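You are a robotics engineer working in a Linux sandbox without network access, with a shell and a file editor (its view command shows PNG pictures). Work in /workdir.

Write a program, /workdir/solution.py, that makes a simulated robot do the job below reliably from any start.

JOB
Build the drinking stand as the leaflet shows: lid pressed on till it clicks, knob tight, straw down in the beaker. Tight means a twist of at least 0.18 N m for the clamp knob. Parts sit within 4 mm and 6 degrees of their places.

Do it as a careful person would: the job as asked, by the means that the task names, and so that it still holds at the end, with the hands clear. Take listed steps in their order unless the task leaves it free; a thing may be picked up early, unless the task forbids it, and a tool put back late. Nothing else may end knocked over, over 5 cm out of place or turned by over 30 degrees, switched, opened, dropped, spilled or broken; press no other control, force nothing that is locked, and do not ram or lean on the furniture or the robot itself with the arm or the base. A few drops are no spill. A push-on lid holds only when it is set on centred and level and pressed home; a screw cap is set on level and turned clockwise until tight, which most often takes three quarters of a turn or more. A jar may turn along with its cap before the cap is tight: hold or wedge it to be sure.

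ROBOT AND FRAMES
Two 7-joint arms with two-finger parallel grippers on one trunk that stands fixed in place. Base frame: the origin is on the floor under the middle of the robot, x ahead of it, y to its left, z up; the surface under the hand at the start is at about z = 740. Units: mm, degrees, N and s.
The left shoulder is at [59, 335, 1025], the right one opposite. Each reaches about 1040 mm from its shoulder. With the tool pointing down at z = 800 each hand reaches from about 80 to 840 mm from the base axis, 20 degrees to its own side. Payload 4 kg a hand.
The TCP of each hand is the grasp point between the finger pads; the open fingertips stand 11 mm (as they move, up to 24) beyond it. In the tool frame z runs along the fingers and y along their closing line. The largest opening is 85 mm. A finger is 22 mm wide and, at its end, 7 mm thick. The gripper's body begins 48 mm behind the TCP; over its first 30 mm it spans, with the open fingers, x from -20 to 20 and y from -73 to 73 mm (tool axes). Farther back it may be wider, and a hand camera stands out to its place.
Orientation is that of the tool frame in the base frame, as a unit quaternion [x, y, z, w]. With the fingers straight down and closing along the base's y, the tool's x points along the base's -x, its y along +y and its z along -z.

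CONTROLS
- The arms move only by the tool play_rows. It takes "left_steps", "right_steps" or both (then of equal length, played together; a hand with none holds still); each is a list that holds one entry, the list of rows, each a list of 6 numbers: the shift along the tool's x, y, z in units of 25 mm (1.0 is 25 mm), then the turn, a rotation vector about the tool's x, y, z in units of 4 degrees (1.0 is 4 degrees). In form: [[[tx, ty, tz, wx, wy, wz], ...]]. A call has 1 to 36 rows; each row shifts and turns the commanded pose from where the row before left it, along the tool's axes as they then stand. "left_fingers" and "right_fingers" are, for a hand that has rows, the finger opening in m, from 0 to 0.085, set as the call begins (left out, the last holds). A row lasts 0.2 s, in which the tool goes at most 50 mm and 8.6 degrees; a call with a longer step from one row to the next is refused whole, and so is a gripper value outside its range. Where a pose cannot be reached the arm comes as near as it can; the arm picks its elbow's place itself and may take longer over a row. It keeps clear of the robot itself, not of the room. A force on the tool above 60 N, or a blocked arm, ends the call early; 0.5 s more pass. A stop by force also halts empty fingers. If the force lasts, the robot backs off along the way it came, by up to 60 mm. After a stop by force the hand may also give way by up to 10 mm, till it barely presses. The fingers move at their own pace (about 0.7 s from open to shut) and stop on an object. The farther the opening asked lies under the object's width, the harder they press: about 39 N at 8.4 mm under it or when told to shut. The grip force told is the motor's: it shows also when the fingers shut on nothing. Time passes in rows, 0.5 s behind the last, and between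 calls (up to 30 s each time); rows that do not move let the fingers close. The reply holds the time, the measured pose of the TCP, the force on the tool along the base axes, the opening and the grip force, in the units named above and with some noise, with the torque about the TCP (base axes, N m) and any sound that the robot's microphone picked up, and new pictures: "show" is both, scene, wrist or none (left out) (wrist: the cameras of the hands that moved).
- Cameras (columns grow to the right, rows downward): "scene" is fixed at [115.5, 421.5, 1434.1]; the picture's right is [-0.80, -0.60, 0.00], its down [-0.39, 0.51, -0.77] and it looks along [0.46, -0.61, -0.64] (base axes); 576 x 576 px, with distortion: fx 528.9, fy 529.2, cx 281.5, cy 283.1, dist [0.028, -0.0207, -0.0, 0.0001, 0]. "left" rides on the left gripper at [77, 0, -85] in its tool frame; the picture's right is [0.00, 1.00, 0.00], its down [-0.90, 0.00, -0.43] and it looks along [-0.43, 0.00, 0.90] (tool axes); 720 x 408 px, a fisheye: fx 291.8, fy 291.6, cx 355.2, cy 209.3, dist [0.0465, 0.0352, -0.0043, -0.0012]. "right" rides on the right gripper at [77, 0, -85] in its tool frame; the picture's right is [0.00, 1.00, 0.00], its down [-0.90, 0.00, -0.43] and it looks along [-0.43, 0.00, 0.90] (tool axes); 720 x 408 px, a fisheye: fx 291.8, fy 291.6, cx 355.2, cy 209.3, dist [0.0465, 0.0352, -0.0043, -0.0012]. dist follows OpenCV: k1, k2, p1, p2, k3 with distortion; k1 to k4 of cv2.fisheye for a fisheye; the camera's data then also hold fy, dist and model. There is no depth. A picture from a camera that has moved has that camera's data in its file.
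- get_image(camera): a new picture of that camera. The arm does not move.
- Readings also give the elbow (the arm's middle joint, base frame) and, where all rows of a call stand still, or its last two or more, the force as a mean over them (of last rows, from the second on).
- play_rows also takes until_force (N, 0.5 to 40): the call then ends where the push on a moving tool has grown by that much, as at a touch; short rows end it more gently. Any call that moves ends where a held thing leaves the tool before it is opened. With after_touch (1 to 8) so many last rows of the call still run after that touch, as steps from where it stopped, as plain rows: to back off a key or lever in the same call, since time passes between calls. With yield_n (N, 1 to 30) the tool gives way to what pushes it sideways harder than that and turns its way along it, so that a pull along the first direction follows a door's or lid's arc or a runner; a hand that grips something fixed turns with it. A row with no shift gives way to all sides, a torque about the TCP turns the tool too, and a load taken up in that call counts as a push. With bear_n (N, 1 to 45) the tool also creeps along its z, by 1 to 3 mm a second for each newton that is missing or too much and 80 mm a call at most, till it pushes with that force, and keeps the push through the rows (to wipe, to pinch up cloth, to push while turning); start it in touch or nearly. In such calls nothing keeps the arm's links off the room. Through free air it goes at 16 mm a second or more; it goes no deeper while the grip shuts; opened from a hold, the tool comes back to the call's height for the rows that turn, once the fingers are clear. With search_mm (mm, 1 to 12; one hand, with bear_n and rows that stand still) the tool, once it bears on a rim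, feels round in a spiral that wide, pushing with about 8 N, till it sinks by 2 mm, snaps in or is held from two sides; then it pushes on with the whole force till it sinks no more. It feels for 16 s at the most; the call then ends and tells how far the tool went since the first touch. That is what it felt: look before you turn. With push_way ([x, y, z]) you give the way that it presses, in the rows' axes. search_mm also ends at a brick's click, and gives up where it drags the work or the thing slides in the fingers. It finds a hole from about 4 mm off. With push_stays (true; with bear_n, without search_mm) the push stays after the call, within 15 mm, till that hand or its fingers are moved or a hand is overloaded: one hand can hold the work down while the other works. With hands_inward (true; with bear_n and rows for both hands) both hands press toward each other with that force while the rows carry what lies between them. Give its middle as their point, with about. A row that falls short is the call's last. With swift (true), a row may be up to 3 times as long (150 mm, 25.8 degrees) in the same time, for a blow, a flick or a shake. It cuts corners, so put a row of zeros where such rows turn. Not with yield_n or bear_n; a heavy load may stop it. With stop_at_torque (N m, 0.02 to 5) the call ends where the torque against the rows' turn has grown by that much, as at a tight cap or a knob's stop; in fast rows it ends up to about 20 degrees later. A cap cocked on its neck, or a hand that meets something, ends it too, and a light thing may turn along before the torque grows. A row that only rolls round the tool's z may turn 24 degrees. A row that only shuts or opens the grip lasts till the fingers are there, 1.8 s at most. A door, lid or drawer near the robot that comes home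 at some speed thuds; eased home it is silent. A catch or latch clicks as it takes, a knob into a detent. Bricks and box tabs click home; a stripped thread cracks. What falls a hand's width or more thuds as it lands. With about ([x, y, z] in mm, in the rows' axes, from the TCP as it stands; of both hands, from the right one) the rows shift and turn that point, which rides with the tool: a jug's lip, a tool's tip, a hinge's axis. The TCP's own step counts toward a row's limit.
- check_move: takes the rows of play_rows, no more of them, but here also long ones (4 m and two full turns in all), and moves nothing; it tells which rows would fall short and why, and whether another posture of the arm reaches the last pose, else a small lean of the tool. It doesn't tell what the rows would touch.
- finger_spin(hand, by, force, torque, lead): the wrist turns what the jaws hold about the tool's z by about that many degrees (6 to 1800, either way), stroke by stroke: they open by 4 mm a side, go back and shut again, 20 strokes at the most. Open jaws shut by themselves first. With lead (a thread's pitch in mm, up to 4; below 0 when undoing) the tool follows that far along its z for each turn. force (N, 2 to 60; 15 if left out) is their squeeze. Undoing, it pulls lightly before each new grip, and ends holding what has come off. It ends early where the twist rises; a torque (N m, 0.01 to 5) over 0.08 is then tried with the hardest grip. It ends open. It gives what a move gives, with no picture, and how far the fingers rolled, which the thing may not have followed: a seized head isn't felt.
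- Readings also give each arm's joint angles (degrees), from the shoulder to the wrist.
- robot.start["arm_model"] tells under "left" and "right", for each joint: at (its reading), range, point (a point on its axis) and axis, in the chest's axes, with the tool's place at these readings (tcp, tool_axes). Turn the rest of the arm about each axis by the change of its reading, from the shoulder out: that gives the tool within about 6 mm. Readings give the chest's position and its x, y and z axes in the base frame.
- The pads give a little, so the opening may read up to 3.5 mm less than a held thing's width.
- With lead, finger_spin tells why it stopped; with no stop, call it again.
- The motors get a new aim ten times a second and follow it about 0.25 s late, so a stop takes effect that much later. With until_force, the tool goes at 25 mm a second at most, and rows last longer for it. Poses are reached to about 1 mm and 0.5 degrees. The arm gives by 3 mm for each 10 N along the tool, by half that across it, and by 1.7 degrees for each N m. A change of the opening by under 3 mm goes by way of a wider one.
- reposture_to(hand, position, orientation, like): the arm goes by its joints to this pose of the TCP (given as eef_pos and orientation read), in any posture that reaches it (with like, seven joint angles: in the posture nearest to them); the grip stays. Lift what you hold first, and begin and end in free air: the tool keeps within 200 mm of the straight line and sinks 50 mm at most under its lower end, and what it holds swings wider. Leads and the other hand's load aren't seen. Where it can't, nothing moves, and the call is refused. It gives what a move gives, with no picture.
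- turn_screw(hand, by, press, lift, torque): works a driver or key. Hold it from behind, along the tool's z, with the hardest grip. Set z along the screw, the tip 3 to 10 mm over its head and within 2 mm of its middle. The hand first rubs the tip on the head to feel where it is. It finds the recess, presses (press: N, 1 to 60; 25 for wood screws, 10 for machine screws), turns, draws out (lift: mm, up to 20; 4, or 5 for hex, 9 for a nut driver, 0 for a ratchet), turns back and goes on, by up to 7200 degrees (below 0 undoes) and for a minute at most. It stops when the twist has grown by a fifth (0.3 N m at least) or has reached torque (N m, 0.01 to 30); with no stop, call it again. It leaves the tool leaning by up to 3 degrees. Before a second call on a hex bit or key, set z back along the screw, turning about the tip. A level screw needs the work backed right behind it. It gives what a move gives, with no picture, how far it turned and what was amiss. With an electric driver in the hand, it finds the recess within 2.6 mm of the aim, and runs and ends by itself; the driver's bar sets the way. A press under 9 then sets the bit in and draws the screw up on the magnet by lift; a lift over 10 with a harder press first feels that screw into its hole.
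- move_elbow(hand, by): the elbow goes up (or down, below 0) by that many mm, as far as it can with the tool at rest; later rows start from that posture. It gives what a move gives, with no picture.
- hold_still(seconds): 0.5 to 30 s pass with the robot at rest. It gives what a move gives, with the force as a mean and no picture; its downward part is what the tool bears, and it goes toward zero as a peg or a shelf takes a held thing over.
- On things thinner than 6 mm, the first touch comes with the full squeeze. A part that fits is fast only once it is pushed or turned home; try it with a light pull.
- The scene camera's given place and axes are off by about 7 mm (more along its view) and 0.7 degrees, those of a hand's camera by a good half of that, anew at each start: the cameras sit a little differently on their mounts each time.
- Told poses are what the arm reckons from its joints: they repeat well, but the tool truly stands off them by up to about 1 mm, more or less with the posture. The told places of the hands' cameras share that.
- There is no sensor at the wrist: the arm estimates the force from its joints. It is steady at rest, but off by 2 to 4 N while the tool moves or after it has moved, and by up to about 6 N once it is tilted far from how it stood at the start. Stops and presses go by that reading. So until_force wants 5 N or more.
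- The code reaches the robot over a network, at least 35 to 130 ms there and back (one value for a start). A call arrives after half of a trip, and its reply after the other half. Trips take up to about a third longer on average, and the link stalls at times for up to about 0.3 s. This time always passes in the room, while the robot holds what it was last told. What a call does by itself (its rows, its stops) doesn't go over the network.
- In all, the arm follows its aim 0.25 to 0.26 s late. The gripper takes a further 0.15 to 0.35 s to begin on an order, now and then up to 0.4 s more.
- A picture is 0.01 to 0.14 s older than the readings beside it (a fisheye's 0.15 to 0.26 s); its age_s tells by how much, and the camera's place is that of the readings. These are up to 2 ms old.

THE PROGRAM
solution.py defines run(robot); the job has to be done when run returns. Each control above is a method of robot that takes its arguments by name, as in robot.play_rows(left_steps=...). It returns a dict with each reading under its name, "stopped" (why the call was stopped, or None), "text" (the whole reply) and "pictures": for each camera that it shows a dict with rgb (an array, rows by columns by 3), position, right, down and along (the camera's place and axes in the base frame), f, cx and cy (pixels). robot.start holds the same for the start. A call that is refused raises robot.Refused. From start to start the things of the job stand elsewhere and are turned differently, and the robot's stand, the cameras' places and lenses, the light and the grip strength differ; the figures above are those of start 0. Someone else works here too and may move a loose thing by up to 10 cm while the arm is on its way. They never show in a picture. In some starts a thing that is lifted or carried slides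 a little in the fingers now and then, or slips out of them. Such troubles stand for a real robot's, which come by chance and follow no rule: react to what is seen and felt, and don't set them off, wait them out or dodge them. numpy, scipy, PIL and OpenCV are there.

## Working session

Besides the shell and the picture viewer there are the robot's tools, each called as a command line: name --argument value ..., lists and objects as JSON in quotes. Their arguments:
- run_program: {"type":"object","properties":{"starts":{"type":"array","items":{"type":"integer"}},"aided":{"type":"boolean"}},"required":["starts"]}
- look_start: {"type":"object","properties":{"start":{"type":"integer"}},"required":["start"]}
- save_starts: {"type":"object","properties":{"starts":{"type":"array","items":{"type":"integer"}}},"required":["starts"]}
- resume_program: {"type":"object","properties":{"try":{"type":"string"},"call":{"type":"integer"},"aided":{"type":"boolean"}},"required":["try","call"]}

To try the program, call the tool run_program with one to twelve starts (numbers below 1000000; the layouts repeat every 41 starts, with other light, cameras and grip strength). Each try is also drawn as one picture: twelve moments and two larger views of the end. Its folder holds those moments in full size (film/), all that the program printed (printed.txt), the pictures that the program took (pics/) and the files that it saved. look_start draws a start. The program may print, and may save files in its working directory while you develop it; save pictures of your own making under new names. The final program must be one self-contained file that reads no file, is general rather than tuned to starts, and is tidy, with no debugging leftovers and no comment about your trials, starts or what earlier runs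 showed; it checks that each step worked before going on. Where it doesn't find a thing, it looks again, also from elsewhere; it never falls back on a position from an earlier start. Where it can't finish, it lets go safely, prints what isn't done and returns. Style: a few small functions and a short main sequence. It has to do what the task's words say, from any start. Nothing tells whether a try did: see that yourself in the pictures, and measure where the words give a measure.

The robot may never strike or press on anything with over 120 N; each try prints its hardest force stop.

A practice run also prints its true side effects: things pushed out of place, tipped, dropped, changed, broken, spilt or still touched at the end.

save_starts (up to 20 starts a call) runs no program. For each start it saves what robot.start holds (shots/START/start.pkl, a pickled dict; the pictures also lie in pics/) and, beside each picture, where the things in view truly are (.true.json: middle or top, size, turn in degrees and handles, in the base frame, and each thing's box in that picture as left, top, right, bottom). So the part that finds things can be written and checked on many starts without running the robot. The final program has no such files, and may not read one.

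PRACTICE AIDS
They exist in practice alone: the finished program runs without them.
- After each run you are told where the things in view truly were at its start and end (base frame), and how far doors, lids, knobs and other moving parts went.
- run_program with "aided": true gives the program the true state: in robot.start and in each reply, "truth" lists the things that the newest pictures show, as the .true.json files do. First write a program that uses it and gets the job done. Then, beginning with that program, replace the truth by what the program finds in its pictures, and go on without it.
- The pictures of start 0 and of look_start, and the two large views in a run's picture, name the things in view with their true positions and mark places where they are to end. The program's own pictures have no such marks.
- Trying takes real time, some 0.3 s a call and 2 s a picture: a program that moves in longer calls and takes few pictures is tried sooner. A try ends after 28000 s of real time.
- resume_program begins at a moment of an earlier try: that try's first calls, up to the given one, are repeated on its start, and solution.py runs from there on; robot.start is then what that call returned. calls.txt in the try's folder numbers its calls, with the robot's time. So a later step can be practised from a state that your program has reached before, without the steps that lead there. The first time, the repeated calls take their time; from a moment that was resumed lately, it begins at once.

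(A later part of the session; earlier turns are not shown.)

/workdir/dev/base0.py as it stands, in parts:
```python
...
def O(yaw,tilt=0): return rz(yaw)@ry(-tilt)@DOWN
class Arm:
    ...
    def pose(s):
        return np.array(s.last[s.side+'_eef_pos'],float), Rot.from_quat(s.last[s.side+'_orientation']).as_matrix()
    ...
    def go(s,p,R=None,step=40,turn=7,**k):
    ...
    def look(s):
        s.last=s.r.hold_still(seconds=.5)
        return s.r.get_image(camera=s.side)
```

```bash
cd /workdir; cat dev/base0.py > solution.py; cat >> solution.py <<'EOF'
import pickle
def run(robot):
    A={s:Arm(robot,s) for s in('left','right')}; out=[]
    for s,a in A.items():
        k=1 if s=='left' else -1
        a.go([*a.cmd[0][:2],max(1060,a.cmd[0][2])]); a.go([350,470*k,1100])
    for s,a in A.items():
        k=1 if s=='left' else -1
        for x,y,z,yaw in((400,400,1070,0),(450,100,1070,90),(620,250,1060,180),(560,480,1060,270)):
            a.go([x,y*k,z],O(yaw*k)); r=a.look(); p=r['pictures'][s]
            q,Q=a.pose(); print('   mount',np.round(Q.T@(np.array(p['position'])-q),2),np.round(Q.T@p['along'],4),a.last[s+'_joint angles'])
            out.append(dict(side=s,pic=p,reply={k:v for k,v in a.last.items() if k!='pictures'},truth=r.get('truth')))
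        a.go([480,480*k,1080],O(135*k)); a.go([350,470*k,1100],O(0))
    pickle.dump(out,open('survey.pkl','wb'))
EOF
```

```text
(no output)
```

run_program --starts '[0,1,2,3,4,5,6,7,8,9]' --aided true

```text
start 0: the program ran to its end; ended at 57 s after 32 calls; force stops 0; side effects: none; picture: runs/014_start0/film.png
truly, at the start (base frame, mm): square post middle [503.0, -294.0, 831.0], turned -66.0 degrees; beaker ring middle [421.0, 22.0, 748.0], turned 82.0 degrees; spacer tube middle [593.0, 42.0, 790.0], turned -64.0 degrees; slim beaker middle [595.0, 109.0, 796.0], turned 5.0 degrees; straw guide middle [693.0, -42.0, 748.0], turned 100.0 degrees; steel straw middle [530.0, -356.0, 857.0], turned -66.0 degrees; beaker lid middle [525.0, 200.0, 752.0], turned 89.0 degrees; clamp knob middle [411.0, -212.0, 752.0], turned -178.0 degrees; parts block middle [515.0, -321.0, 755.0], turned -66.0 degrees; stand base middle [560.0, -140.0, 759.0], turned -90.0 degrees
truly, at the end (base frame, mm): square post middle [503.0, -294.0, 831.0], turned -66.0 degrees; beaker ring middle [421.0, 22.0, 748.0], turned 82.0 degrees; spacer tube middle [593.0, 42.0, 790.0], turned -64.0 degrees; slim beaker middle [595.0, 109.0, 796.0], turned 5.0 degrees; straw guide middle [693.0, -42.0, 748.0], turned 100.0 degrees; steel straw middle [530.0, -356.0, 857.0], turned -66.0 degrees; beaker lid middle [525.0, 200.0, 752.0], turned 89.0 degrees; clamp knob middle [411.0, -212.0, 752.0], turned -178.0 degrees; parts block middle [515.0, -321.0, 755.0], turned -66.0 degrees; tomato pizza slice middle [470.0, 720.0, 763.0], turned -87.0 degrees
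0.6  0.6] [ 0.  -0.1  0. ] F [1.2, -0.1, -0.6] M [-0.02, 0.24, 0.12] op 85.1 0.0  
right go [ 350.4 -469.5 1100.1] err [0.4 0.5 0.1] [0. 0. 0.] F [-0.1, -1.0, -0.5] M [0.18, 0.11, 0.06] op 85.1 0.1  
left go [ 400.   400.1 1070.3] err [0.  0.1 0.3] [0.2 0.2 0.3] F [1.1, 0.8, 0.8] M [-0.19, 0.02, -0.01] op 85.1 0.1  
   mount [ 76.97  -0.09 -84.75] [-0.4309 -0.0004  0.9023] [-71.0, 32.0, -94.7, 94.7, 31.9, 88.6, 154.4]
left go [ 450.2  100.5 1069.9] err [ 0.2  0.5 -0.1] [ 0.1  0.4 -0.1] F [0.7, 0.2, 0.5] M [-0.14, 0.36, 0.2] op 85.1 0.1  
   mount [ 76.6    0.25 -85.  ] [-0.429  -0.0013  0.9033] [-0.9, 27.5, -51.4, 76.6, 21.0, 85.9, 41.5]
left go [ 620.2  250.3 1059.3] err [ 0.2  0.3 -0.7] [-0.2  0.1 -0.1] F [0.8, 0.7, 0.3] M [-0.22, 0.14, 0.08] op 85.1 0.0  
   mount [ 76.8   -0.22 -85.1 ] [-0.4297  0.0008  0.903 ] [-2.7, 38.9, -25.4, 51.4, 15.5, 92.3, -16.6]
left go [ 560.6  480.4 1059.4] err [ 0.6  0.4 -0.6] [-0.2 -0.1 -0.2] F [0.6, 0.0, 0.4] M [-0.09, 0.06, -0.09] op 85.1 0.0  
   mount [ 77.28   0.2  -84.81] [-0.4316  0.0002  0.902 ] [-19.8, 30.0, -5.2, 63.9, 2.5, 86.2, -74.7]
left go [ 480.5  480.3 1079.9] err [ 0.5  0.3 -0.1] [ 0.   0.1 -0.4] F [-0.4, 0.0, 0.3] M [0.06, -0.07, 0.09] op 85.1 0.2  
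left go [ 351.   470.8 1098.9] err [ 1.   0.8 -1.1] [-0.2 -0.2 -0.1] F [0.6, 0.3, 0.3] M [0.0, 0.2, 0.19] op 85.1 0.1  
right go [ 400.  -400.7 1070.1] err [ 0.  -0.7  0.1] [ 0.  -0.1  0. ] F [0.4, 0.3, -0.4] M [-0.05, 0.07, 0.04] op 85.1 0.0  
   mount [ 77.43  -0.8  -84.16] [-0.4304 -0.0008  0.9027] [-71.3, 32.7, -95.6, 94.9, 32.6, 88.8, 153.9]
right go [ 449.6 -100.4 1070. ] err [-0.4 -0.4  0. ] [-0.   0.2 -0.2] F [-1.0, -0.8, -1.3] M [0.2, -0.2, 0.15] op 85.1 0.0  
   mount [ 76.12  -0.3  -83.99] [-0.4312 -0.0007  0.9022] [-1.1, 27.4, -51.8, 76.8, 21.1, 85.7, 41.1]
right go [ 619.5 -250.3 1058.9] err [-0.5 -0.3 -1.1] [-0.   0.2  0.2] F [-0.1, 0.0, -1.2] M [0.0, 0.06, 0.12] op 85.1 0.1  
   mount [ 76.53   0.56 -84.25] [-0.4299  0.0011  0.9029] [-3.0, 39.1, -26.3, 51.3, 16.2, 92.7, -17.0]
right go [ 561.2 -480.1 1059.6] err [ 1.2 -0.1 -0.4] [ 0.1 -0.1 -0. ] F [-0.2, 0.1, -0.6] M [0.07, 0.0, 0.21] op 85.1 0.0  
   mount [ 77.08   0.06 -84.01] [-0.429   0.0003  0.9033] [-20.1, 30.0, -6.0, 63.9, 2.9, 86.1, -75.4]
right go [ 480.8 -479.  1079.7] err [ 0.8  1.  -0.3] [ 0.1 -0.2  0. ] F [2.1, 0.4, -0.7] M [0.07, 0.36, 0.01] op 85.1 0.1  
right go [ 350.7 -470.1 1098.9] err [ 0.7 -0.1 -1.1] [ 0.2 -0.2 -0.1] F [1.2, -0.5, -0.6] M [0.06, 0.27, 0.18] op 85.1 0.1

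start 1: the program ran to its end; ended at 58 s after 32 calls; force stops 0; side effects: none; picture: runs/014_start1/film.png
truly, at the start (base frame, mm): square post middle [509.0, -208.0, 831.0], turned -75.0 degrees; beaker ring middle [404.0, 115.0, 748.0], turned -4.0 degrees; spacer tube middle [535.0, 92.0, 790.0], turned -117.0 degrees; slim beaker middle [659.0, 229.0, 796.0], turned 79.0 degrees; straw guide middle [649.0, 4.0, 748.0], turned 63.0 degrees; steel straw middle [526.0, -274.0, 857.0], turned -75.0 degrees; beaker lid middle [397.0, 222.0, 752.0], turned 66.0 degrees; clamp knob middle [341.0, -200.0, 752.0], turned 67.0 degrees; parts block middle [517.0, -237.0, 755.0], turned -75.0 degrees; stand base middle [510.0, -40.0, 759.0], turned -90.0 degrees; leaflet middle [819.0, -7.0, 873.0], turned -91.0 degrees
truly, at the end (base frame, mm): square post middle [509.0, -208.0, 831.0], turned -75.0 degrees; beaker ring middle [404.0, 115.0, 748.0], turned -4.0 degrees; spacer tube middle [535.0, 92.0, 790.0], turned -117.0 degrees; slim beaker middle [659.0, 229.0, 796.0], turned 79.0 degrees; straw guide middle [649.0, 4.0, 748.0], turned 63.0 degrees; steel straw middle [526.0, -274.0, 857.0], turned -75.0 degrees; beaker lid middle [397.0, 222.0, 752.0], turned 66.0 degrees; clamp knob middle [341.0, -200.0, 752.0], turned 67.0 degrees; parts block middle [517.0, -237.0, 755.0], turned -75.0 degrees
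.1 0.1] [0. 0. 0.] F [1.4, -0.3, 0.0] M [0.14, 0.14, 0.08] op 85.0 0.0  
right go [ 349.4 -469.9 1101. ] err [-0.6  0.1  1. ] [ 0.1 -0.   0. ] F [1.3, -1.6, -0.5] M [0.31, 0.22, 0.02] op 85.0 0.1  
left go [ 399.8  400.1 1069.9] err [-0.2  0.1 -0.1] [0.1 0.2 0. ] F [-0.4, 1.0, 0.1] M [-0.24, -0.07, -0.03] op 85.0 0.1  
   mount [ 77.    0.1 -85. ] [-0.4309  0.0005  0.9023] [-70.5, 34.6, -97.4, 94.9, 34.2, 90.2, 151.7]
left go [ 450.1   99.8 1070.1] err [ 0.1 -0.2  0.1] [0.2 0.1 0.2] F [0.9, 1.6, -0.8] M [-0.27, 0.08, -0.17] op 85.0 0.2  
   mount [ 76.78  -0.02 -84.91] [-0.431  -0.0008  0.9023] [-1.5, 27.6, -52.8, 77.0, 21.8, 85.8, 40.4]
left go [ 620.2  250.2 1059.8] err [ 0.2  0.2 -0.2] [-0.2  0.3  0.1] F [-0.2, 0.7, 0.5] M [-0.01, -0.06, -0.1] op 85.0 0.1  
   mount [ 76.46   0.07 -84.71] [-0.4296 -0.002   0.9031] [-3.3, 39.3, -27.0, 51.1, 16.6, 92.9, -17.4]
left go [ 560.2  480.6 1059.8] err [ 0.2  0.6 -0.2] [0.  0.2 0.2] F [-0.8, 0.9, 0.2] M [-0.11, 0.0, -0.19] op 85.0 0.1  
   mount [ 76.7    0.05 -84.9 ] [-0.4284 -0.      0.9036] [-20.2, 30.1, -6.4, 63.7, 3.3, 86.5, -75.5]
left go [ 480.   480.5 1079.3] err [ 0.   0.5 -0.7] [ 0.   0.1 -0. ] F [0.8, 1.1, 0.0] M [-0.38, 0.22, -0.06] op 85.0 0.0  
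left go [ 350.7  471.  1099.9] err [ 0.7  1.  -0.1] [ 0.  -0.2 -0.3] F [-0.5, -0.1, -0.4] M [-0.08, -0.11, -0.24] op 85.0 0.0  
right go [ 400.1 -399.1 1070.4] err [0.1 0.9 0.4] [-0.1  0.1 -0.1] F [-0.3, -1.2, -0.7] M [0.21, 0.05, -0.02] op 85.0 0.1  
   mount [ 76.7   -0.68 -84.4 ] [-0.4314  0.0003  0.9022] [-71.3, 32.2, -95.1, 94.8, 32.0, 88.6, 154.2]
right go [ 449.8  -99.2 1069.5] err [-0.2  0.8 -0.5] [-0.2  0.2  0.2] F [0.3, -2.0, 0.1] M [0.36, 0.01, 0.04] op 85.0 0.0  
   mount [ 76.18   0.17 -84.21] [-0.4303  0.0004  0.9026] [-0.6, 27.4, -51.3, 76.7, 21.1, 85.8, 40.9]
right go [ 619.1 -249.3 1059.6] err [-0.9  0.7 -0.4] [-0.2  0.2  0.1] F [0.6, -0.7, 0.4] M [0.16, 0.17, -0.05] op 85.0 0.0  
   mount [ 77.03   0.61 -84.05] [-0.4292 -0.0021  0.9033] [-2.5, 38.9, -25.5, 51.4, 16.0, 92.6, -17.0]
right go [ 560.5 -479.8 1060.8] err [0.5 0.2 0.8] [ 0.1 -0.1  0.2] F [1.0, -0.3, 0.1] M [0.23, 0.21, -0.04] op 85.0 0.1  
   mount [ 77.16   0.04 -84.42] [-0.4302 -0.0011  0.9027] [-19.9, 30.0, -5.6, 63.9, 2.7, 86.3, -74.9]
right go [ 480.3 -480.2 1080.3] err [ 0.3 -0.2  0.3] [-0.1 -0.   0. ] F [2.3, -0.6, -0.2] M [0.32, 0.32, -0.03] op 85.0 0.1  
right go [ 350.7 -470.  1100.2] err [0.7 0.  0.2] [-0.2 -0.2  0.2] F [1.2, -0.8, 0.4] M [0.2, 0.24, 0.0] op 85.0 0.1

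start 2: the program ran to its end; ended at 58 s after 32 calls; force stops 0; side effects: none; picture: runs/014_start2/film.png
truly, at the start (base frame, mm): square post middle [584.0, -366.0, 831.0], turned -60.0 degrees; beaker ring middle [362.0, 50.0, 748.0], turned -21.0 degrees; spacer tube middle [540.0, 14.0, 790.0], turned -88.0 degrees; slim beaker middle [396.0, 291.0, 796.0], turned -158.0 degrees; straw guide middle [338.0, -205.0, 748.0], turned -50.0 degrees; steel straw middle [617.0, -426.0, 857.0], turned -60.0 degrees; beaker lid middle [374.0, 191.0, 752.0], turned -106.0 degrees; clamp knob middle [352.0, -589.0, 752.0], turned -35.0 degrees; parts block middle [599.0, -392.0, 755.0], turned -60.0 degrees; stand base middle [510.0, -140.0, 759.0], turned -90.0 degrees; leaflet middle [829.0, -207.0, 873.0], turned -85.0 degrees
truly, at the end (base frame, mm): square post middle [584.0, -366.0, 831.0], turned -60.0 degrees; beaker ring middle [362.0, 50.0, 748.0], turned -21.0 degrees; spacer tube middle [540.0, 14.0, 790.0], turned -88.0 degrees; slim beaker middle [396.0, 291.0, 796.0], turned -158.0 degrees; straw guide middle [338.0, -205.0, 748.0], turned -50.0 degrees; steel straw middle [617.0, -426.0, 857.0], turned -60.0 degrees; beaker lid middle [374.0, 191.0, 752.0], turned -106.0 degrees; clamp knob middle [352.0, -589.0, 752.0], turned -35.0 degrees; tomato pizza slice middle [420.0, 720.0, 763.0], turned -87.0 degrees; parts block middle [599.0, -392.0, 755.0], turned -60.0 degrees; serving board middle [470.0, 720.0, 746.0], turned -90.0 degrees
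 [-0.4307  0.0007  0.9025] [-71.2, 32.5, -95.3, 95.0, 32.4, 88.7, 154.1]
left go [ 449.4  100.7 1070. ] err [-0.6  0.7  0. ] [ 0.1 -0.1  0.1] F [1.2, 1.2, -1.2] M [-0.13, 0.16, 0.0] op 85.1 0.1  
   mount [ 76.8    0.01 -84.7 ] [-0.4302 -0.0015  0.9027] [-1.1, 27.2, -51.7, 77.1, 21.1, 85.5, 41.0]
left go [ 619.8  250.8 1059.5] err [-0.2  0.8 -0.5] [-0.1  0.1  0. ] F [0.4, 1.7, -1.0] M [-0.24, -0.02, -0.11] op 85.1 0.0  
   mount [ 76.7   -0.33 -84.7 ] [-0.4299  0.0009  0.9029] [-2.9, 38.9, -25.7, 51.5, 15.7, 92.4, -17.0]
left go [ 559.8  480.1 1059.6] err [-0.2  0.1 -0.4] [-0.1 -0.1 -0.2] F [0.2, 0.9, -0.9] M [-0.12, -0.03, 0.02] op 85.1 0.0  
   mount [ 77.2    0.08 -84.9 ] [-0.43    0.0014  0.9028] [-20.0, 29.9, -5.7, 64.1, 2.9, 86.1, -75.0]
left go [ 480.5  480.6 1079.5] err [ 0.5  0.6 -0.5] [-0.  -0.1 -0. ] F [0.2, 1.4, -1.7] M [-0.17, 0.0, -0.01] op 85.1 0.1  
left go [ 350.8  470.2 1099.4] err [ 0.8  0.2 -0.6] [-0.1 -0.3  0. ] F [1.4, 0.3, -2.2] M [-0.1, 0.09, -0.06] op 85.1 0.1  
right go [ 400.4 -400.3 1069.9] err [ 0.4 -0.3 -0.1] [-0.2  0.1 -0.1] F [0.2, 0.4, -0.6] M [-0.08, -0.01, -0.15] op 85.1 0.0  
   mount [ 76.9  -0.9 -83.8] [-0.4318  0.0004  0.902 ] [57.0, 17.9, 90.3, 98.1, -18.1, 82.4, -144.2]
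right go [ 426.  -240.7 1070.4] err [ -24.  -140.7    0.4] [-0.2  0.2 42.4] F [0.3, 1.6, -1.8] M [-0.31, -0.04, -0.06] op 85.1 0.0  ['right hand out of reach, approached as far as the arm can: row 8 (row 8: joint 6, 7 at its end (1 is at the shoulder); short by 23.0 mm and 7.0 degrees)']
   mount [ 75.93  -0.69 -84.26] [-0.4295  0.0012  0.903 ] [60.8, 58.6, 125.0, 93.1, -51.9, 117.5, -175.5]
right go [ 426.8 -242.1 1069.6] err [-193.2    7.9    9.6] [ -0.    0.1 132.4] F [0.0, 0.0, -1.3] M [-0.08, -0.08, -0.07] op 85.1 0.1  ['right hand out of reach, approached as far as the arm can: row 1 (row 1: joint 6, 7 at its end (1 is at the shoulder); short by 10.0 mm and 7.0 degrees)']
   mount [ 76.31  -0.22 -84.46] [-0.4297  0.0011  0.9029] [60.6, 58.7, 124.9, 93.1, -51.9, 117.4, -175.4]
right go [ 558.2 -480.9 1059.8] err [-1.8 -0.9 -0.2] [ 0.1 -0.1 -0. ] F [0.4, 1.0, -2.3] M [-0.21, 0.02, 0.0] op 85.1 0.1  
   mount [ 77.58  -0.18 -83.81] [-0.4303 -0.0014  0.9026] [15.0, 39.8, 68.4, 66.4, -36.9, 95.1, -46.5]
right go [ 478.6 -480.7 1080. ] err [-1.4 -0.7  0. ] [ 0.2 -0.3  0. ] F [0.8, 0.7, -3.8] M [-0.22, 0.01, -0.12] op 85.1 0.1  
right go [ 348.6 -469.8 1099.6] err [-1.4  0.2 -0.4] [ 0.5 -0.3 -0.1] F [0.1, 0.0, 0.0] M [-0.1, -0.04, 0.01] op 85.1 0.0

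start 3: the program ran to its end; ended at 58 s after 32 calls; force stops 0; side effects: none; picture: runs/014_start3/film.png
truly, at the start (base frame, mm): square post middle [518.0, -320.0, 831.0], turned -67.0 degrees; beaker ring middle [369.0, 9.0, 748.0], turned -127.0 degrees; spacer tube middle [470.0, 57.0, 790.0], turned -108.0 degrees; slim beaker middle [331.0, 142.0, 796.0], turned -114.0 degrees; straw guide middle [363.0, -159.0, 748.0], turned 21.0 degrees; steel straw middle [544.0, -383.0, 857.0], turned -67.0 degrees; beaker lid middle [601.0, 102.0, 752.0], turned -92.0 degrees; clamp knob middle [384.0, -592.0, 752.0], turned 67.0 degrees; parts block middle [530.0, -347.0, 755.0], turned -67.0 degrees; stand base middle [510.0, -140.0, 759.0], turned -90.0 degrees; leaflet middle [783.0, -191.0, 873.0], turned -89.0 degrees
truly, at the end (base frame, mm): square post middle [518.0, -320.0, 831.0], turned -67.0 degrees; beaker ring middle [369.0, 9.0, 748.0], turned -127.0 degrees; spacer tube middle [470.0, 57.0, 790.0], turned -108.0 degrees; slim beaker middle [331.0, 142.0, 796.0], turned -114.0 degrees; straw guide middle [363.0, -159.0, 748.0], turned 21.0 degrees; steel straw middle [544.0, -383.0, 857.0], turned -67.0 degrees; beaker lid middle [601.0, 102.0, 752.0], turned -92.0 degrees; clamp knob middle [384.0, -592.0, 752.0], turned 67.0 degrees; parts block middle [530.0, -347.0, 755.0], turned -67.0 degrees; tomato pizza slice middle [420.0, 720.0, 763.0], turned -87.0 degrees; serving board middle [470.0, 720.0, 746.0], turned -90.0 degrees
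 0.5] [-0.  -0.1 -0. ] F [-1.8, -0.3, 0.0] M [-0.09, -0.21, -0.06] op 85.3 0.1  
right go [ 351.1 -469.4 1100.7] err [1.1 0.6 0.7] [-0.1  0.  -0. ] F [-0.1, 1.0, 1.2] M [-0.25, 0.11, -0.08] op 85.3 0.1  
left go [ 400.1  400.  1069.5] err [ 0.1  0.  -0.5] [-0.1  0.2  0.2] F [-0.9, 2.1, 0.0] M [-0.45, 0.03, 0.08] op 85.3 0.0  
   mount [ 77.    0.3 -84.9] [-0.4298  0.0007  0.9029] [-71.6, 31.0, -93.5, 94.8, 30.7, 87.6, 156.0]
left go [ 450.2  100.5 1069.9] err [ 0.2  0.5 -0.1] [0.  0.2 0.2] F [-1.4, 1.6, 0.6] M [-0.26, -0.2, 0.1] op 85.3 0.0  
   mount [ 76.8   -0.18 -84.6 ] [-0.4296 -0.      0.903 ] [-0.5, 27.2, -50.7, 76.7, 20.7, 85.7, 41.6]
left go [ 620.   250.6 1060.1] err [0.  0.6 0.1] [-0.1  0.2  0.1] F [-1.1, 0.4, -0.8] M [-0.24, -0.19, -0.06] op 85.3 0.1  
   mount [ 77.03   0.   -84.95] [-0.4306  0.0006  0.9026] [-2.3, 38.8, -24.6, 51.2, 15.1, 92.6, -16.6]
left go [ 560.8  480.9 1060.1] err [0.8 0.9 0.1] [-0.2 -0.1  0. ] F [-0.8, 0.5, 0.6] M [-0.06, -0.22, -0.09] op 85.3 0.0  
   mount [ 76.66  -0.32 -84.72] [-0.4304  0.0006  0.9026] [-19.2, 29.9, -4.2, 63.9, 1.9, 86.3, -74.3]
left go [ 480.3  480.5 1080. ] err [0.3 0.5 0. ] [ 0.2 -0.2 -0.2] F [0.4, 1.2, -2.3] M [-0.11, -0.04, 0.02] op 85.3 0.1  
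left go [ 350.5  471.  1099.9] err [ 0.5  1.  -0.1] [ 0.1 -0.2 -0.2] F [0.8, -0.2, -0.4] M [-0.08, 0.15, -0.1] op 85.3 0.1  
right go [ 400.2 -400.1 1070.6] err [ 0.2 -0.1  0.6] [ 0.1 -0.1 -0.1] F [1.4, 0.7, 1.9] M [-0.2, 0.26, 0.18] op 85.3 0.1  
   mount [ 77.63  -0.69 -83.86] [-0.4297 -0.0012  0.903 ] [-69.6, 37.6, -100.6, 94.8, 36.9, 92.5, 148.1]
right go [ 450.5 -100.2 1069.5] err [ 0.5 -0.2 -0.5] [-0.5  0.2 -0.2] F [0.1, 1.9, 0.0] M [-0.45, -0.01, 0.14] op 85.3 0.0  
   mount [ 77.25  -0.08 -83.53] [-0.4323 -0.0002  0.9017] [-1.9, 28.3, -54.3, 76.6, 23.0, 86.5, 39.6]
right go [ 620.5 -250.3 1060. ] err [ 0.5 -0.3  0. ] [0.1 0.2 0.2] F [0.0, -1.5, 1.7] M [0.06, 0.1, 0.05] op 85.3 0.1  
   mount [ 77.63   0.77 -83.56] [-0.4306  0.0015  0.9026] [-3.5, 39.4, -27.9, 51.0, 17.3, 93.1, -17.5]
right go [ 561.2 -480.1 1060.3] err [ 1.2 -0.1  0.3] [-0.   0.2  0.2] F [-0.9, 1.1, 1.1] M [-0.26, 0.12, 0.07] op 85.3 0.1  
   mount [ 78.1    0.26 -84.  ] [-0.4294 -0.0005  0.9031] [-20.8, 30.3, -7.5, 63.5, 3.8, 86.6, -75.7]
right go [ 481.6 -479.9 1080.5] err [1.6 0.1 0.5] [-0.1  0.2  0.4] F [0.4, 0.3, -0.2] M [-0.12, 0.03, -0.01] op 85.3 0.1  
right go [ 351.6 -469.8 1100.8] err [1.6 0.2 0.8] [ 0.  -0.1  0.3] F [0.1, 0.4, 1.4] M [-0.02, -0.04, 0.08] op 85.3 0.0

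start 4: the program ran to its end; ended at 58 s after 32 calls; force stops 0; side effects: none; picture: runs/014_start4/film.png
truly, at the start (base frame, mm): square post middle [684.0, -369.0, 831.0], turned -113.0 degrees; beaker ring middle [613.0, 107.0, 748.0], turned -153.0 degrees; spacer tube middle [592.0, -73.0, 790.0], turned -91.0 degrees; slim beaker middle [753.0, 142.0, 796.0], turned 144.0 degrees; straw guide middle [468.0, -318.0, 748.0], turned -180.0 degrees; steel straw middle [656.0, -431.0, 857.0], turned -113.0 degrees; beaker lid middle [488.0, -25.0, 752.0], turned -151.0 degrees; clamp knob middle [406.0, -554.0, 752.0], turned 174.0 degrees; stand base middle [610.0, -190.0, 759.0], turned -90.0 degrees; parts block middle [672.0, -396.0, 755.0], turned -113.0 degrees
truly, at the end (base frame, mm): square post middle [684.0, -369.0, 831.0], turned -113.0 degrees; beaker ring middle [613.0, 107.0, 748.0], turned -153.0 degrees; spacer tube middle [592.0, -73.0, 790.0], turned -91.0 degrees; slim beaker middle [753.0, 142.0, 796.0], turned 144.0 degrees; straw guide middle [468.0, -318.0, 748.0], turned -180.0 degrees; steel straw middle [656.0, -431.0, 857.0], turned -113.0 degrees; beaker lid middle [488.0, -25.0, 752.0], turned -151.0 degrees; clamp knob middle [406.0, -554.0, 752.0], turned 174.0 degrees; tomato pizza slice middle [520.0, 670.0, 763.0], turned -87.0 degrees
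05 -84.8 ] [-0.4305 -0.0003  0.9026] [-71.8, 30.8, -93.5, 95.1, 30.8, 87.4, 156.3]
left go [ 449.5  100.3 1069.1] err [-0.5  0.3 -0.9] [0.  0.2 0.3] F [0.1, -0.1, 1.6] M [0.07, 0.15, 0.11] op 85.0 0.0  
   mount [ 76.46  -0.01 -84.88] [-0.431  -0.0004  0.9023] [-0.9, 26.9, -50.8, 77.2, 20.5, 85.1, 41.5]
left go [ 619.   250.7 1059.4] err [-1.   0.7 -0.6] [ 0.1 -0.   0. ] F [0.7, 0.1, -0.9] M [-0.05, 0.08, 0.09] op 85.0 0.0  
   mount [ 76.87  -0.35 -84.75] [-0.4307  0.0002  0.9026] [-2.5, 38.6, -24.9, 51.9, 15.5, 92.1, -16.8]
left go [ 559.4  481.1 1058.7] err [-0.6  1.1 -1.3] [-0.2 -0.2 -0.2] F [-0.1, -1.9, 1.1] M [0.56, -0.04, 0.01] op 85.0 0.1  
   mount [ 76.9  -0.3 -85. ] [-0.431   0.0003  0.9024] [-19.6, 29.7, -4.7, 64.5, 2.3, 85.7, -74.3]
left go [ 479.8  480.9 1078.9] err [-0.2  0.9 -1.1] [-0.  -0.1 -0. ] F [0.7, -1.4, -0.2] M [0.35, 0.12, -0.06] op 85.0 0.1  
left go [ 350.4  471.6 1099.5] err [ 0.4  1.6 -0.5] [ 0.  -0.1 -0.2] F [-0.3, -1.3, 2.3] M [0.42, 0.04, -0.03] op 85.0 0.0  
right go [ 400.5 -399.2 1069.8] err [ 0.5  0.8 -0.2] [-0.1  0.1 -0.1] F [0.2, 0.0, -1.2] M [0.06, -0.03, 0.14] op 85.0 0.0  
   mount [ 76.9  -0.8 -84.1] [-0.431   0.      0.9024] [28.6, 5.7, 45.3, 97.5, -4.2, 78.4, -162.6]
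right go [ 426.9 -242.1 1070.4] err [ -23.1 -142.1    0.4] [ 0.  -0.3 42.6] F [-0.7, 1.5, 0.1] M [-0.18, -0.01, 0.24] op 85.0 0.1  ['right hand out of reach, approached as far as the arm can: row 7 (row 7: joint 6, 7 at its end (1 is at the shoulder); short by 3.0 mm and 1.0 degrees)']
   mount [ 76.79  -0.5  -84.26] [-0.4301 -0.001   0.9028] [60.6, 58.6, 125.2, 93.3, -52.2, 117.4, -175.0]
right go [ 426.8 -241.8 1069.6] err [-193.2    8.2    9.6] [ -0.3  -0.3 132.1] F [-0.3, 2.4, -0.7] M [-0.31, -0.06, 0.16] op 85.0 0.0  ['right hand out of reach, approached as far as the arm can: row 1 (row 1: joint 6, 7 at its end (1 is at the shoulder); short by 10.0 mm and 7.0 degrees)']
   mount [ 76.39  -0.46 -84.06] [-0.4298 -0.0004  0.9029] [60.6, 58.8, 125.3, 93.5, -52.2, 117.4, -175.3]
right go [ 559.9 -479.9 1059.7] err [-0.1  0.1 -0.3] [-0.2  0.3  0.3] F [0.1, 0.4, -0.3] M [-0.04, 0.01, 0.14] op 85.0 0.0  
   mount [ 77.68   0.19 -83.86] [-0.4315 -0.0009  0.9021] [13.9, 39.0, 64.6, 65.5, -34.4, 94.5, -48.1]
right go [ 480.2 -480.5 1079.4] err [ 0.2 -0.5 -0.6] [-0.1 -0.   0. ] F [-0.2, 1.0, -0.9] M [-0.23, -0.07, 0.06] op 85.0 0.1  
right go [ 351.  -470.9 1100.6] err [ 1.  -0.9  0.6] [ 0.1 -0.2  0.1] F [1.1, 1.8, 0.5] M [-0.25, 0.25, 0.08] op 85.0 0.1

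start 5: the program ran to its end; ended at 63 s after 32 calls; force stops 0; side effects: none; picture: runs/014_start5/film.png
truly, at the start (base frame, mm): square post middle [645.0, -197.0, 831.0], turned -115.0 degrees; beaker ring middle [419.0, 144.0, 748.0], turned 11.0 degrees; spacer tube middle [536.0, 126.0, 790.0], turned -105.0 degrees; slim beaker middle [594.0, 333.0, 796.0], turned -131.0 degrees; straw guide middle [392.0, -341.0, 748.0], turned 32.0 degrees; steel straw middle [616.0, -258.0, 857.0], turned -115.0 degrees; beaker lid middle [482.0, 262.0, 752.0], turned -125.0 degrees; clamp knob middle [419.0, -196.0, 752.0], turned 25.0 degrees; parts block middle [633.0, -224.0, 755.0], turned -115.0 degrees; stand base middle [560.0, -40.0, 759.0], turned -90.0 degrees
truly, at the end (base frame, mm): square post middle [645.0, -197.0, 831.0], turned -115.0 degrees; beaker ring middle [419.0, 144.0, 748.0], turned 11.0 degrees; spacer tube middle [536.0, 126.0, 790.0], turned -105.0 degrees; slim beaker middle [594.0, 333.0, 796.0], turned -131.0 degrees; straw guide middle [392.0, -341.0, 748.0], turned 32.0 degrees; steel straw middle [616.0, -258.0, 857.0], turned -115.0 degrees; beaker lid middle [482.0, 262.0, 752.0], turned -125.0 degrees; clamp knob middle [419.0, -196.0, 752.0], turned 25.0 degrees
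0.1  0.4  0.3] [ 0.1 -0.  -0. ] F [1.4, -0.3, 0.6] M [-0.04, 0.3, -0.17] op 85.2 0.1  
right go [ 350.6 -468.7 1100.2] err [0.6 1.3 0.2] [0. 0. 0.] F [0.0, -0.6, 1.0] M [0.12, 0.13, -0.08] op 85.2 0.1  
left go [ 400.3  400.6 1070.2] err [0.3 0.6 0.2] [0. 0. 0.] F [0.2, -0.3, 1.0] M [-0.13, -0.02, 0.08] op 85.2 0.0  
   mount [ 77.2  -0.2 -84.8] [-0.4295 -0.0003  0.9031] [-71.2, 32.0, -94.7, 94.8, 31.9, 88.4, 154.7]
left go [ 449.8  100.8 1069.9] err [-0.2  0.8 -0.1] [ 0.2 -0.1  0.2] F [0.2, 0.3, 0.3] M [-0.08, 0.12, 0.1] op 85.2 0.0  
   mount [ 76.8    0.46 -84.9 ] [-0.4297 -0.0007  0.903 ] [-1.0, 27.1, -51.4, 77.1, 21.1, 85.4, 41.2]
left go [ 619.5  250.5 1059.9] err [-0.5  0.5 -0.1] [ 0.2  0.2 -0.2] F [-2.3, 1.2, -0.7] M [-0.31, -0.36, 0.11] op 85.2 0.0  
   mount [ 76.33  -0.4  -84.85] [-0.4316  0.0027  0.9021] [-2.6, 38.9, -25.5, 51.3, 15.9, 92.7, -16.8]
left go [ 560.4  479.4 1059.6] err [ 0.4 -0.6 -0.4] [ 0.1 -0.2 -0.3] F [-1.8, -0.8, 0.5] M [-0.01, -0.15, 0.16] op 85.2 0.0  
   mount [ 76.92  -0.17 -84.89] [-0.4313 -0.0003  0.9022] [-19.8, 29.7, -5.4, 64.3, 2.7, 85.8, -74.8]
left go [ 480.   479.4 1079.8] err [ 0.  -0.6 -0.2] [ 0.1 -0.4 -0. ] F [-1.6, -0.3, 1.1] M [0.06, -0.09, 0.08] op 85.2 0.0  
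left go [ 350.7  470.3 1099. ] err [ 0.7  0.3 -1. ] [-0.1 -0.3 -0.2] F [-0.8, 0.1, -1.2] M [0.08, -0.17, 0.29] op 85.2 0.0  
right go [ 400.  -400.3 1070.3] err [ 0.  -0.3  0.3] [ 0.1  0.  -0.1] F [0.6, 0.2, 1.0] M [-0.2, 0.3, -0.05] op 85.2 0.0  
   mount [ 76.2   -0.18 -84.2 ] [-0.4295 -0.0019  0.9031] [-70.4, 35.2, -98.1, 94.8, 34.8, 90.7, 150.9]
right go [ 449.2  -99.5 1070.5] err [-0.8  0.5  0.5] [ 0.2 -0.1 -0. ] F [0.1, -0.5, 1.0] M [0.05, 0.07, -0.16] op 85.2 0.0  
   mount [ 76.46   0.76 -83.97] [-0.4317 -0.0018  0.902 ] [-1.9, 27.6, -53.2, 77.0, 21.8, 85.6, 40.5]
right go [ 619.6 -249.8 1060.3] err [-0.4  0.2  0.3] [ 0.2 -0.3 -0. ] F [0.9, -0.7, 1.4] M [0.06, 0.33, 0.02] op 85.2 0.0  
   mount [ 77.34   0.06 -84.29] [-0.431   0.001   0.9024] [-3.4, 38.8, -27.1, 51.8, 16.5, 92.2, -17.5]
right go [ 560.2 -479.5 1059.6] err [ 0.2  0.5 -0.4] [0.2 0.  0.1] F [0.7, -0.1, 0.1] M [-0.08, 0.23, 0.01] op 85.2 0.1  
   mount [ 77.06  -0.68 -84.12] [-0.4287  0.0016  0.9034] [-20.5, 30.1, -6.8, 63.9, 3.3, 86.2, -75.4]
right go [ 480.4 -479.8 1079.5] err [ 0.4  0.2 -0.5] [0.1 0.  0.2] F [-0.5, -0.6, 0.1] M [-0.04, -0.01, 0.02] op 85.2 0.3  
right go [ 351.3 -469.9 1100. ] err [1.3 0.1 0. ] [ 0.1 -0.2  0.2] F [0.4, 0.6, 1.9] M [-0.1, 0.08, 0.03] op 85.2 0.1

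start 6: the program ran to its end; ended at 57 s after 32 calls; force stops 0; side effects: none; picture: runs/014_start6/film.png
truly, at the start (base frame, mm): square post middle [615.0, -280.0, 831.0], turned -61.0 degrees; beaker ring middle [707.0, 167.0, 748.0], turned 29.0 degrees; spacer tube middle [549.0, 68.0, 790.0], turned -125.0 degrees; slim beaker middle [675.0, -14.0, 796.0], turned 118.0 degrees; straw guide middle [418.0, -229.0, 748.0], turned -4.0 degrees; steel straw middle [647.0, -340.0, 857.0], turned -61.0 degrees; beaker lid middle [396.0, 333.0, 752.0], turned -81.0 degrees; clamp knob middle [397.0, -330.0, 752.0], turned 58.0 degrees; stand base middle [560.0, -90.0, 759.0], turned -90.0 degrees; parts block middle [629.0, -306.0, 755.0], turned -61.0 degrees
truly, at the end (base frame, mm): square post middle [615.0, -280.0, 831.0], turned -61.0 degrees; beaker ring middle [707.0, 167.0, 748.0], turned 29.0 degrees; spacer tube middle [549.0, 68.0, 790.0], turned -125.0 degrees; slim beaker middle [675.0, -14.0, 796.0], turned 118.0 degrees; straw guide middle [418.0, -229.0, 748.0], turned -4.0 degrees; steel straw middle [647.0, -340.0, 857.0], turned -61.0 degrees; beaker lid middle [396.0, 333.0, 752.0], turned -81.0 degrees; clamp knob middle [397.0, -330.0, 752.0], turned 58.0 degrees
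F [-2.0, -0.9, -0.4] M [-0.03, -0.34, -0.06] op 85.2 0.1  
right go [ 350.3 -469.4 1100.7] err [0.3 0.6 0.7] [ 0.2 -0.2  0. ] F [-2.5, 0.6, 0.2] M [0.12, -0.38, -0.13] op 85.2 0.0  
left go [ 399.9  400.2 1070.2] err [-0.1  0.2  0.2] [0.2 0.1 0. ] F [1.3, 1.0, -0.3] M [-0.29, 0.29, 0.0] op 85.2 0.1  
   mount [ 77.03   0.1  -84.95] [-0.4285  0.0021  0.9036] [-71.6, 31.1, -94.0, 94.9, 31.1, 87.8, 155.7]
left go [ 449.9  101.1 1069.8] err [-0.1  1.1 -0.2] [0.  0.2 0.2] F [-0.6, 1.5, -0.1] M [-0.22, -0.13, -0.11] op 85.2 0.0  
   mount [ 76.8   -0.06 -84.8 ] [-0.4317  0.0012  0.902 ] [-0.8, 27.2, -51.0, 76.8, 20.7, 85.7, 41.5]
left go [ 619.7  250.2 1060.1] err [-0.3  0.2  0.1] [ 0.1  0.3 -0.2] F [-1.2, -0.5, 0.4] M [-0.09, -0.22, -0.05] op 85.2 0.2  
   mount [ 76.66  -0.25 -84.91] [-0.4305 -0.0013  0.9025] [-2.4, 38.9, -25.0, 51.1, 15.6, 92.8, -16.5]
left go [ 560.3  481.1 1059.8] err [ 0.3  1.1 -0.2] [-0.2  0.   0. ] F [0.6, -1.9, -0.4] M [0.29, -0.04, -0.09] op 85.2 0.0  
   mount [ 76.78  -0.14 -84.71] [-0.4272 -0.0005  0.9041] [-19.6, 30.0, -4.9, 63.8, 2.4, 86.4, -74.7]
left go [ 480.1  481.2 1079.9] err [ 0.1  1.2 -0.1] [ 0.  0. -0.] F [-2.5, 0.0, -1.0] M [0.14, -0.35, -0.12] op 85.2 0.1  
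left go [ 351.1  471.5 1100.4] err [1.1 1.5 0.4] [-0.1 -0.2 -0.2] F [1.3, 0.6, -0.4] M [0.05, 0.09, -0.05] op 85.2 0.1  
right go [ 400.7 -399.2 1069.9] err [ 0.7  0.8 -0.1] [-0.1  0.1  0. ] F [-2.2, -1.4, -1.1] M [0.09, -0.5, -0.12] op 85.2 0.0  
   mount [ 76.23  -0.73 -84.05] [-0.429   0.0023  0.9034] [-71.0, 32.6, -95.4, 94.9, 32.4, 88.6, 153.9]
right go [ 450.2  -98.7 1070. ] err [0.2 1.3 0. ] [-0.1  0.1 -0.2] F [-1.2, -1.5, -0.1] M [0.37, -0.19, -0.21] op 85.2 0.0  
   mount [ 76.5    0.58 -84.2 ] [-0.4282 -0.0005  0.9037] [-0.7, 27.5, -51.6, 76.6, 21.2, 85.9, 41.0]
right go [ 620.3 -249.7 1059.2] err [ 0.3  0.3 -0.8] [-0.   0.3 -0. ] F [0.2, 0.1, -0.1] M [-0.05, 0.16, 0.03] op 85.2 0.0  
   mount [ 77.36   0.26 -84.11] [-0.4314 -0.0017  0.9022] [-2.6, 39.2, -25.8, 50.9, 16.0, 92.9, -17.0]
right go [ 561.  -479.6 1059.2] err [ 1.   0.4 -0.8] [-0.1  0.2  0.2] F [-2.5, 0.1, -1.8] M [0.19, -0.34, -0.12] op 85.2 0.0  
   mount [ 77.42  -0.66 -84.39] [-0.4328  0.0016  0.9016] [-19.8, 30.2, -5.6, 63.6, 2.9, 86.4, -75.2]
right go [ 480.8 -480.  1079.9] err [ 0.8  0.  -0.1] [-0.2  0.3  0.2] F [-0.2, 0.5, 0.1] M [0.27, -0.06, -0.09] op 85.2 0.1  
right go [ 351.6 -470.2 1099.6] err [ 1.6 -0.2 -0.4] [-0.1 -0.1  0.2] F [-0.1, -1.4, 1.2] M [0.43, 0.03, 0.06] op 85.2 0.0

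start 7: the program ran to its end; ended at 64 s after 32 calls; force stops 0; side effects: none; picture: runs/014_start7/film.png
truly, at the start (base frame, mm): square post middle [698.0, -343.0, 831.0], turned -85.0 degrees; beaker ring middle [530.0, 62.0, 748.0], turned 89.0 degrees; spacer tube middle [630.0, 52.0, 790.0], turned -106.0 degrees; slim beaker middle [499.0, 207.0, 796.0], turned -39.0 degrees; straw guide middle [554.0, -406.0, 748.0], turned 54.0 degrees; steel straw middle [703.0, -411.0, 857.0], turned -85.0 degrees; beaker lid middle [741.0, 161.0, 752.0], turned 27.0 degrees; clamp knob middle [601.0, -492.0, 752.0], turned 95.0 degrees; parts block middle [701.0, -373.0, 755.0], turned -85.0 degrees; stand base middle [660.0, -190.0, 759.0], turned -90.0 degrees
truly, at the end (base frame, mm): square post middle [698.0, -343.0, 831.0], turned -85.0 degrees; beaker ring middle [530.0, 62.0, 748.0], turned 89.0 degrees; spacer tube middle [630.0, 52.0, 790.0], turned -106.0 degrees; slim beaker middle [499.0, 207.0, 796.0], turned -39.0 degrees; straw guide middle [554.0, -406.0, 748.0], turned 54.0 degrees; steel straw middle [703.0, -411.0, 857.0], turned -85.0 degrees; beaker lid middle [741.0, 161.0, 752.0], turned 27.0 degrees; clamp knob middle [601.0, -492.0, 752.0], turned 95.0 degrees; tomato pizza slice middle [570.0, 670.0, 763.0], turned -87.0 degrees
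5. ] [-0.4294  0.0005  0.9031] [-71.6, 32.0, -95.0, 95.1, 31.9, 88.3, 154.7]
left go [ 449.   100.5 1069.4] err [-1.   0.5 -0.6] [ 0.2 -0.1 -0.1] F [0.6, 0.5, -0.6] M [-0.21, 0.16, -0.04] op 85.1 0.0  
   mount [ 76.7   0.3 -85. ] [-0.4318 -0.0005  0.902 ] [-1.0, 27.2, -51.4, 77.1, 21.0, 85.5, 41.2]
left go [ 619.2  250.3 1058.8] err [-0.8  0.3 -1.2] [-0.1 -0.1 -0.2] F [-1.4, 0.4, 0.5] M [-0.1, -0.16, -0.1] op 85.1 0.0  
   mount [ 76.87  -0.14 -85.15] [-0.4316 -0.0016  0.902 ] [-2.7, 38.7, -25.3, 51.9, 15.5, 92.1, -16.8]
left go [ 560.3  480.6 1060.1] err [0.3 0.6 0.1] [-0.2  0.   0.2] F [-0.8, -0.2, -0.2] M [-0.04, -0.03, -0.02] op 85.1 0.0  
   mount [ 77.    -0.34 -85.  ] [-0.4299  0.0006  0.9029] [-19.6, 30.0, -5.0, 63.9, 2.5, 86.3, -74.9]
left go [ 479.9  480.2 1079.6] err [-0.1  0.2 -0.4] [-0.  -0.1 -0.2] F [-0.4, -1.0, -0.2] M [0.09, 0.01, -0.03] op 85.1 0.2  
left go [ 350.   470.7 1099.5] err [ 0.   0.7 -0.5] [ 0.  -0.3 -0.1] F [-0.1, 0.7, 0.9] M [-0.08, 0.02, 0.08] op 85.1 0.1  
right go [ 400.4 -400.1 1069.8] err [ 0.4 -0.1 -0.2] [-0.2  0.1  0.1] F [1.6, 0.7, 1.5] M [-0.13, 0.16, -0.03] op 85.1 0.0  
   mount [ 76.6   -0.55 -83.9 ] [-0.4305 -0.0003  0.9026] [42.4, 7.3, 62.1, 97.9, -6.5, 78.7, -159.0]
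right go [ 425.7 -240.7 1069.1] err [ -24.3 -140.7   -0.9] [ 0.   0.  42.4] F [2.7, 0.7, 0.1] M [-0.15, 0.18, -0.04] op 85.1 0.0  ['right hand out of reach, approached as far as the arm can: row 8 (row 8: joint 6, 7 at its end (1 is at the shoulder); short by 23.0 mm and 7.0 degrees)']
   mount [ 76.26  -0.15 -83.76] [-0.4308  0.0001  0.9025] [60.8, 58.6, 124.8, 93.4, -51.9, 117.3, -175.6]
right go [ 426.1 -241.9 1068.1] err [-193.9    8.1    8.1] [ -0.4  -0.1 131.9] F [1.5, 0.6, -0.3] M [-0.3, 0.11, -0.02] op 85.1 0.1  ['right hand out of reach, approached as far as the arm can: row 1 (row 1: joint 6, 7 at its end (1 is at the shoulder); short by 10.0 mm and 7.0 degrees)']
   mount [ 75.99  -0.47 -84.02] [-0.4287  0.001   0.9035] [61.0, 58.7, 125.2, 93.8, -52.1, 116.9, -175.7]
right go [ 559.  -480.5 1060.6] err [-1.  -0.5  0.6] [ 0.1 -0.1  0.1] F [0.9, 2.3, 0.0] M [-0.42, 0.17, -0.13] op 85.1 0.2  
   mount [ 77.36  -0.4  -84.12] [-0.43   -0.0005  0.9027] [13.8, 38.9, 65.1, 65.7, -34.9, 94.6, -47.8]
right go [ 479.6 -480.4 1080.7] err [-0.4 -0.4  0.7] [-0.1 -0.1  0.2] F [0.2, 2.2, 1.0] M [-0.34, -0.13, -0.17] op 85.1 0.1  
right go [ 349.6 -470.3 1100.1] err [-0.4 -0.3  0.1] [-0.1  0.   0.1] F [2.3, 1.2, 0.4] M [-0.12, 0.17, -0.05] op 85.1 0.1

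start 8: the program ran to its end; ended at 57 s after 32 calls; force stops 0; side effects: none; picture: runs/014_start8/film.png
truly, at the start (base frame, mm): square post middle [709.0, -264.0, 831.0], turned -113.0 degrees; beaker ring middle [401.0, 78.0, 748.0], turned 75.0 degrees; spacer tube middle [571.0, 99.0, 790.0], turned -62.0 degrees; slim beaker middle [607.0, 226.0, 796.0], turned 175.0 degrees; straw guide middle [568.0, -255.0, 748.0], turned -145.0 degrees; steel straw middle [681.0, -326.0, 857.0], turned -113.0 degrees; beaker lid middle [450.0, 309.0, 752.0], turned -163.0 degrees; clamp knob middle [387.0, -295.0, 752.0], turned -154.0 degrees; parts block middle [697.0, -292.0, 755.0], turned -113.0 degrees; stand base middle [560.0, -40.0, 759.0], turned -90.0 degrees; leaflet middle [806.0, 47.0, 873.0], turned -100.0 degrees
truly, at the end (base frame, mm): square post middle [709.0, -264.0, 831.0], turned -113.0 degrees; beaker ring middle [401.0, 78.0, 748.0], turned 75.0 degrees; spacer tube middle [571.0, 99.0, 790.0], turned -62.0 degrees; slim beaker middle [607.0, 226.0, 796.0], turned 175.0 degrees; straw guide middle [568.0, -255.0, 748.0], turned -145.0 degrees; steel straw middle [681.0, -326.0, 857.0], turned -113.0 degrees; beaker lid middle [450.0, 309.0, 752.0], turned -163.0 degrees; clamp knob middle [387.0, -295.0, 752.0], turned -154.0 degrees
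. ] F [-0.7, 1.0, -0.9] M [-0.12, -0.01, 0.03] op 85.2 0.1  
right go [ 349.7 -470.  1099.5] err [-0.3  0.  -0.5] [ 0.1 -0.1  0. ] F [0.6, 0.2, 1.0] M [0.19, 0.19, 0.11] op 85.2 0.1  
left go [ 399.9  400.7 1069.7] err [-0.1  0.7 -0.3] [ 0.  -0.1  0. ] F [-1.9, -2.2, -0.6] M [0.32, -0.39, 0.0] op 85.2 0.0  
   mount [ 77.03  -0.2  -84.75] [-0.4286  0.0006  0.9035] [-71.7, 30.8, -93.5, 95.0, 30.8, 87.5, 156.1]
left go [ 450.1   99.6 1069.3] err [ 0.1 -0.4 -0.7] [0.  0.2 0.2] F [-2.3, -1.3, 0.0] M [0.17, -0.3, -0.01] op 85.2 0.1  
   mount [ 76.44  -0.22 -84.78] [-0.4306  0.0014  0.9026] [-0.7, 27.1, -50.8, 76.9, 20.6, 85.4, 41.6]
left go [ 620.3  250.6 1059.8] err [ 0.3  0.6 -0.2] [-0.1  0.3  0.1] F [-0.4, -1.7, -0.6] M [0.13, -0.12, 0.04] op 85.2 0.1  
   mount [ 76.46  -0.02 -84.81] [-0.4315  0.0014  0.902 ] [-2.4, 39.0, -25.0, 51.0, 15.5, 92.8, -16.7]
left go [ 561.1  480.5 1059.7] err [ 1.1  0.5 -0.3] [-0.2  0.  -0.3] F [0.9, -0.9, -2.0] M [0.15, -0.14, 0.03] op 85.2 0.1  
   mount [ 76.66  -0.32 -85.02] [-0.4298  0.      0.9029] [-19.5, 30.0, -4.7, 63.9, 2.2, 86.2, -74.6]
left go [ 480.   480.6 1079.2] err [ 0.   0.6 -0.8] [ 0.2 -0.1 -0.3] F [0.5, -0.2, -0.8] M [0.1, -0.08, -0.07] op 85.2 0.0  
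left go [ 350.6  471.2 1098.9] err [ 0.6  1.2 -1.1] [-0.2  0.   0.1] F [-0.1, -1.1, -0.5] M [0.38, -0.06, 0.15] op 85.2 0.0  
right go [ 399.9 -400.6 1068.9] err [-0.1 -0.6 -1.1] [-0.2  0.1 -0.1] F [0.7, 1.0, 0.3] M [0.05, 0.08, 0.22] op 85.2 0.0  
   mount [ 76.43  -0.22 -84.25] [-0.4291  0.0015  0.9033] [-71.2, 32.7, -95.5, 95.1, 32.6, 88.6, 153.7]
right go [ 449.9 -100.5 1069.3] err [-0.1 -0.5 -0.7] [-0.1  0.4 -0. ] F [0.2, 0.0, -0.1] M [-0.02, -0.06, 0.28] op 85.2 0.1  
   mount [ 76.22  -0.04 -84.29] [-0.4308 -0.0003  0.9025] [-1.1, 27.5, -51.7, 76.7, 21.1, 85.8, 41.3]
right go [ 619.5 -249.8 1059. ] err [-0.5  0.2 -1. ] [0.2 0.1 0.1] F [-0.2, 0.4, 0.7] M [0.06, -0.11, 0.32] op 85.2 0.0  
   mount [ 77.27   0.59 -84.25] [-0.432   0.0005  0.9018] [-2.8, 38.8, -25.8, 51.7, 15.8, 92.2, -16.9]
right go [ 560.2 -480.7 1059.1] err [ 0.2 -0.7 -0.9] [ 0.4 -0.1 -0. ] F [0.2, -0.2, 0.7] M [-0.03, -0.01, 0.18] op 85.2 0.1  
   mount [ 77.13  -0.58 -84.24] [-0.4296  0.0011  0.903 ] [-20.1, 30.0, -5.8, 64.0, 2.6, 86.1, -74.8]
right go [ 480.1 -480.6 1079.8] err [ 0.1 -0.6 -0.2] [-0.2 -0.2  0.2] F [-0.8, 0.0, 0.0] M [0.14, -0.26, 0.29] op 85.2 0.0  
right go [ 351.4 -470.8 1099.2] err [ 1.4 -0.8 -0.8] [ 0.3 -0.1  0.1] F [1.1, 0.2, 0.7] M [0.11, 0.24, 0.37] op 85.2 0.0

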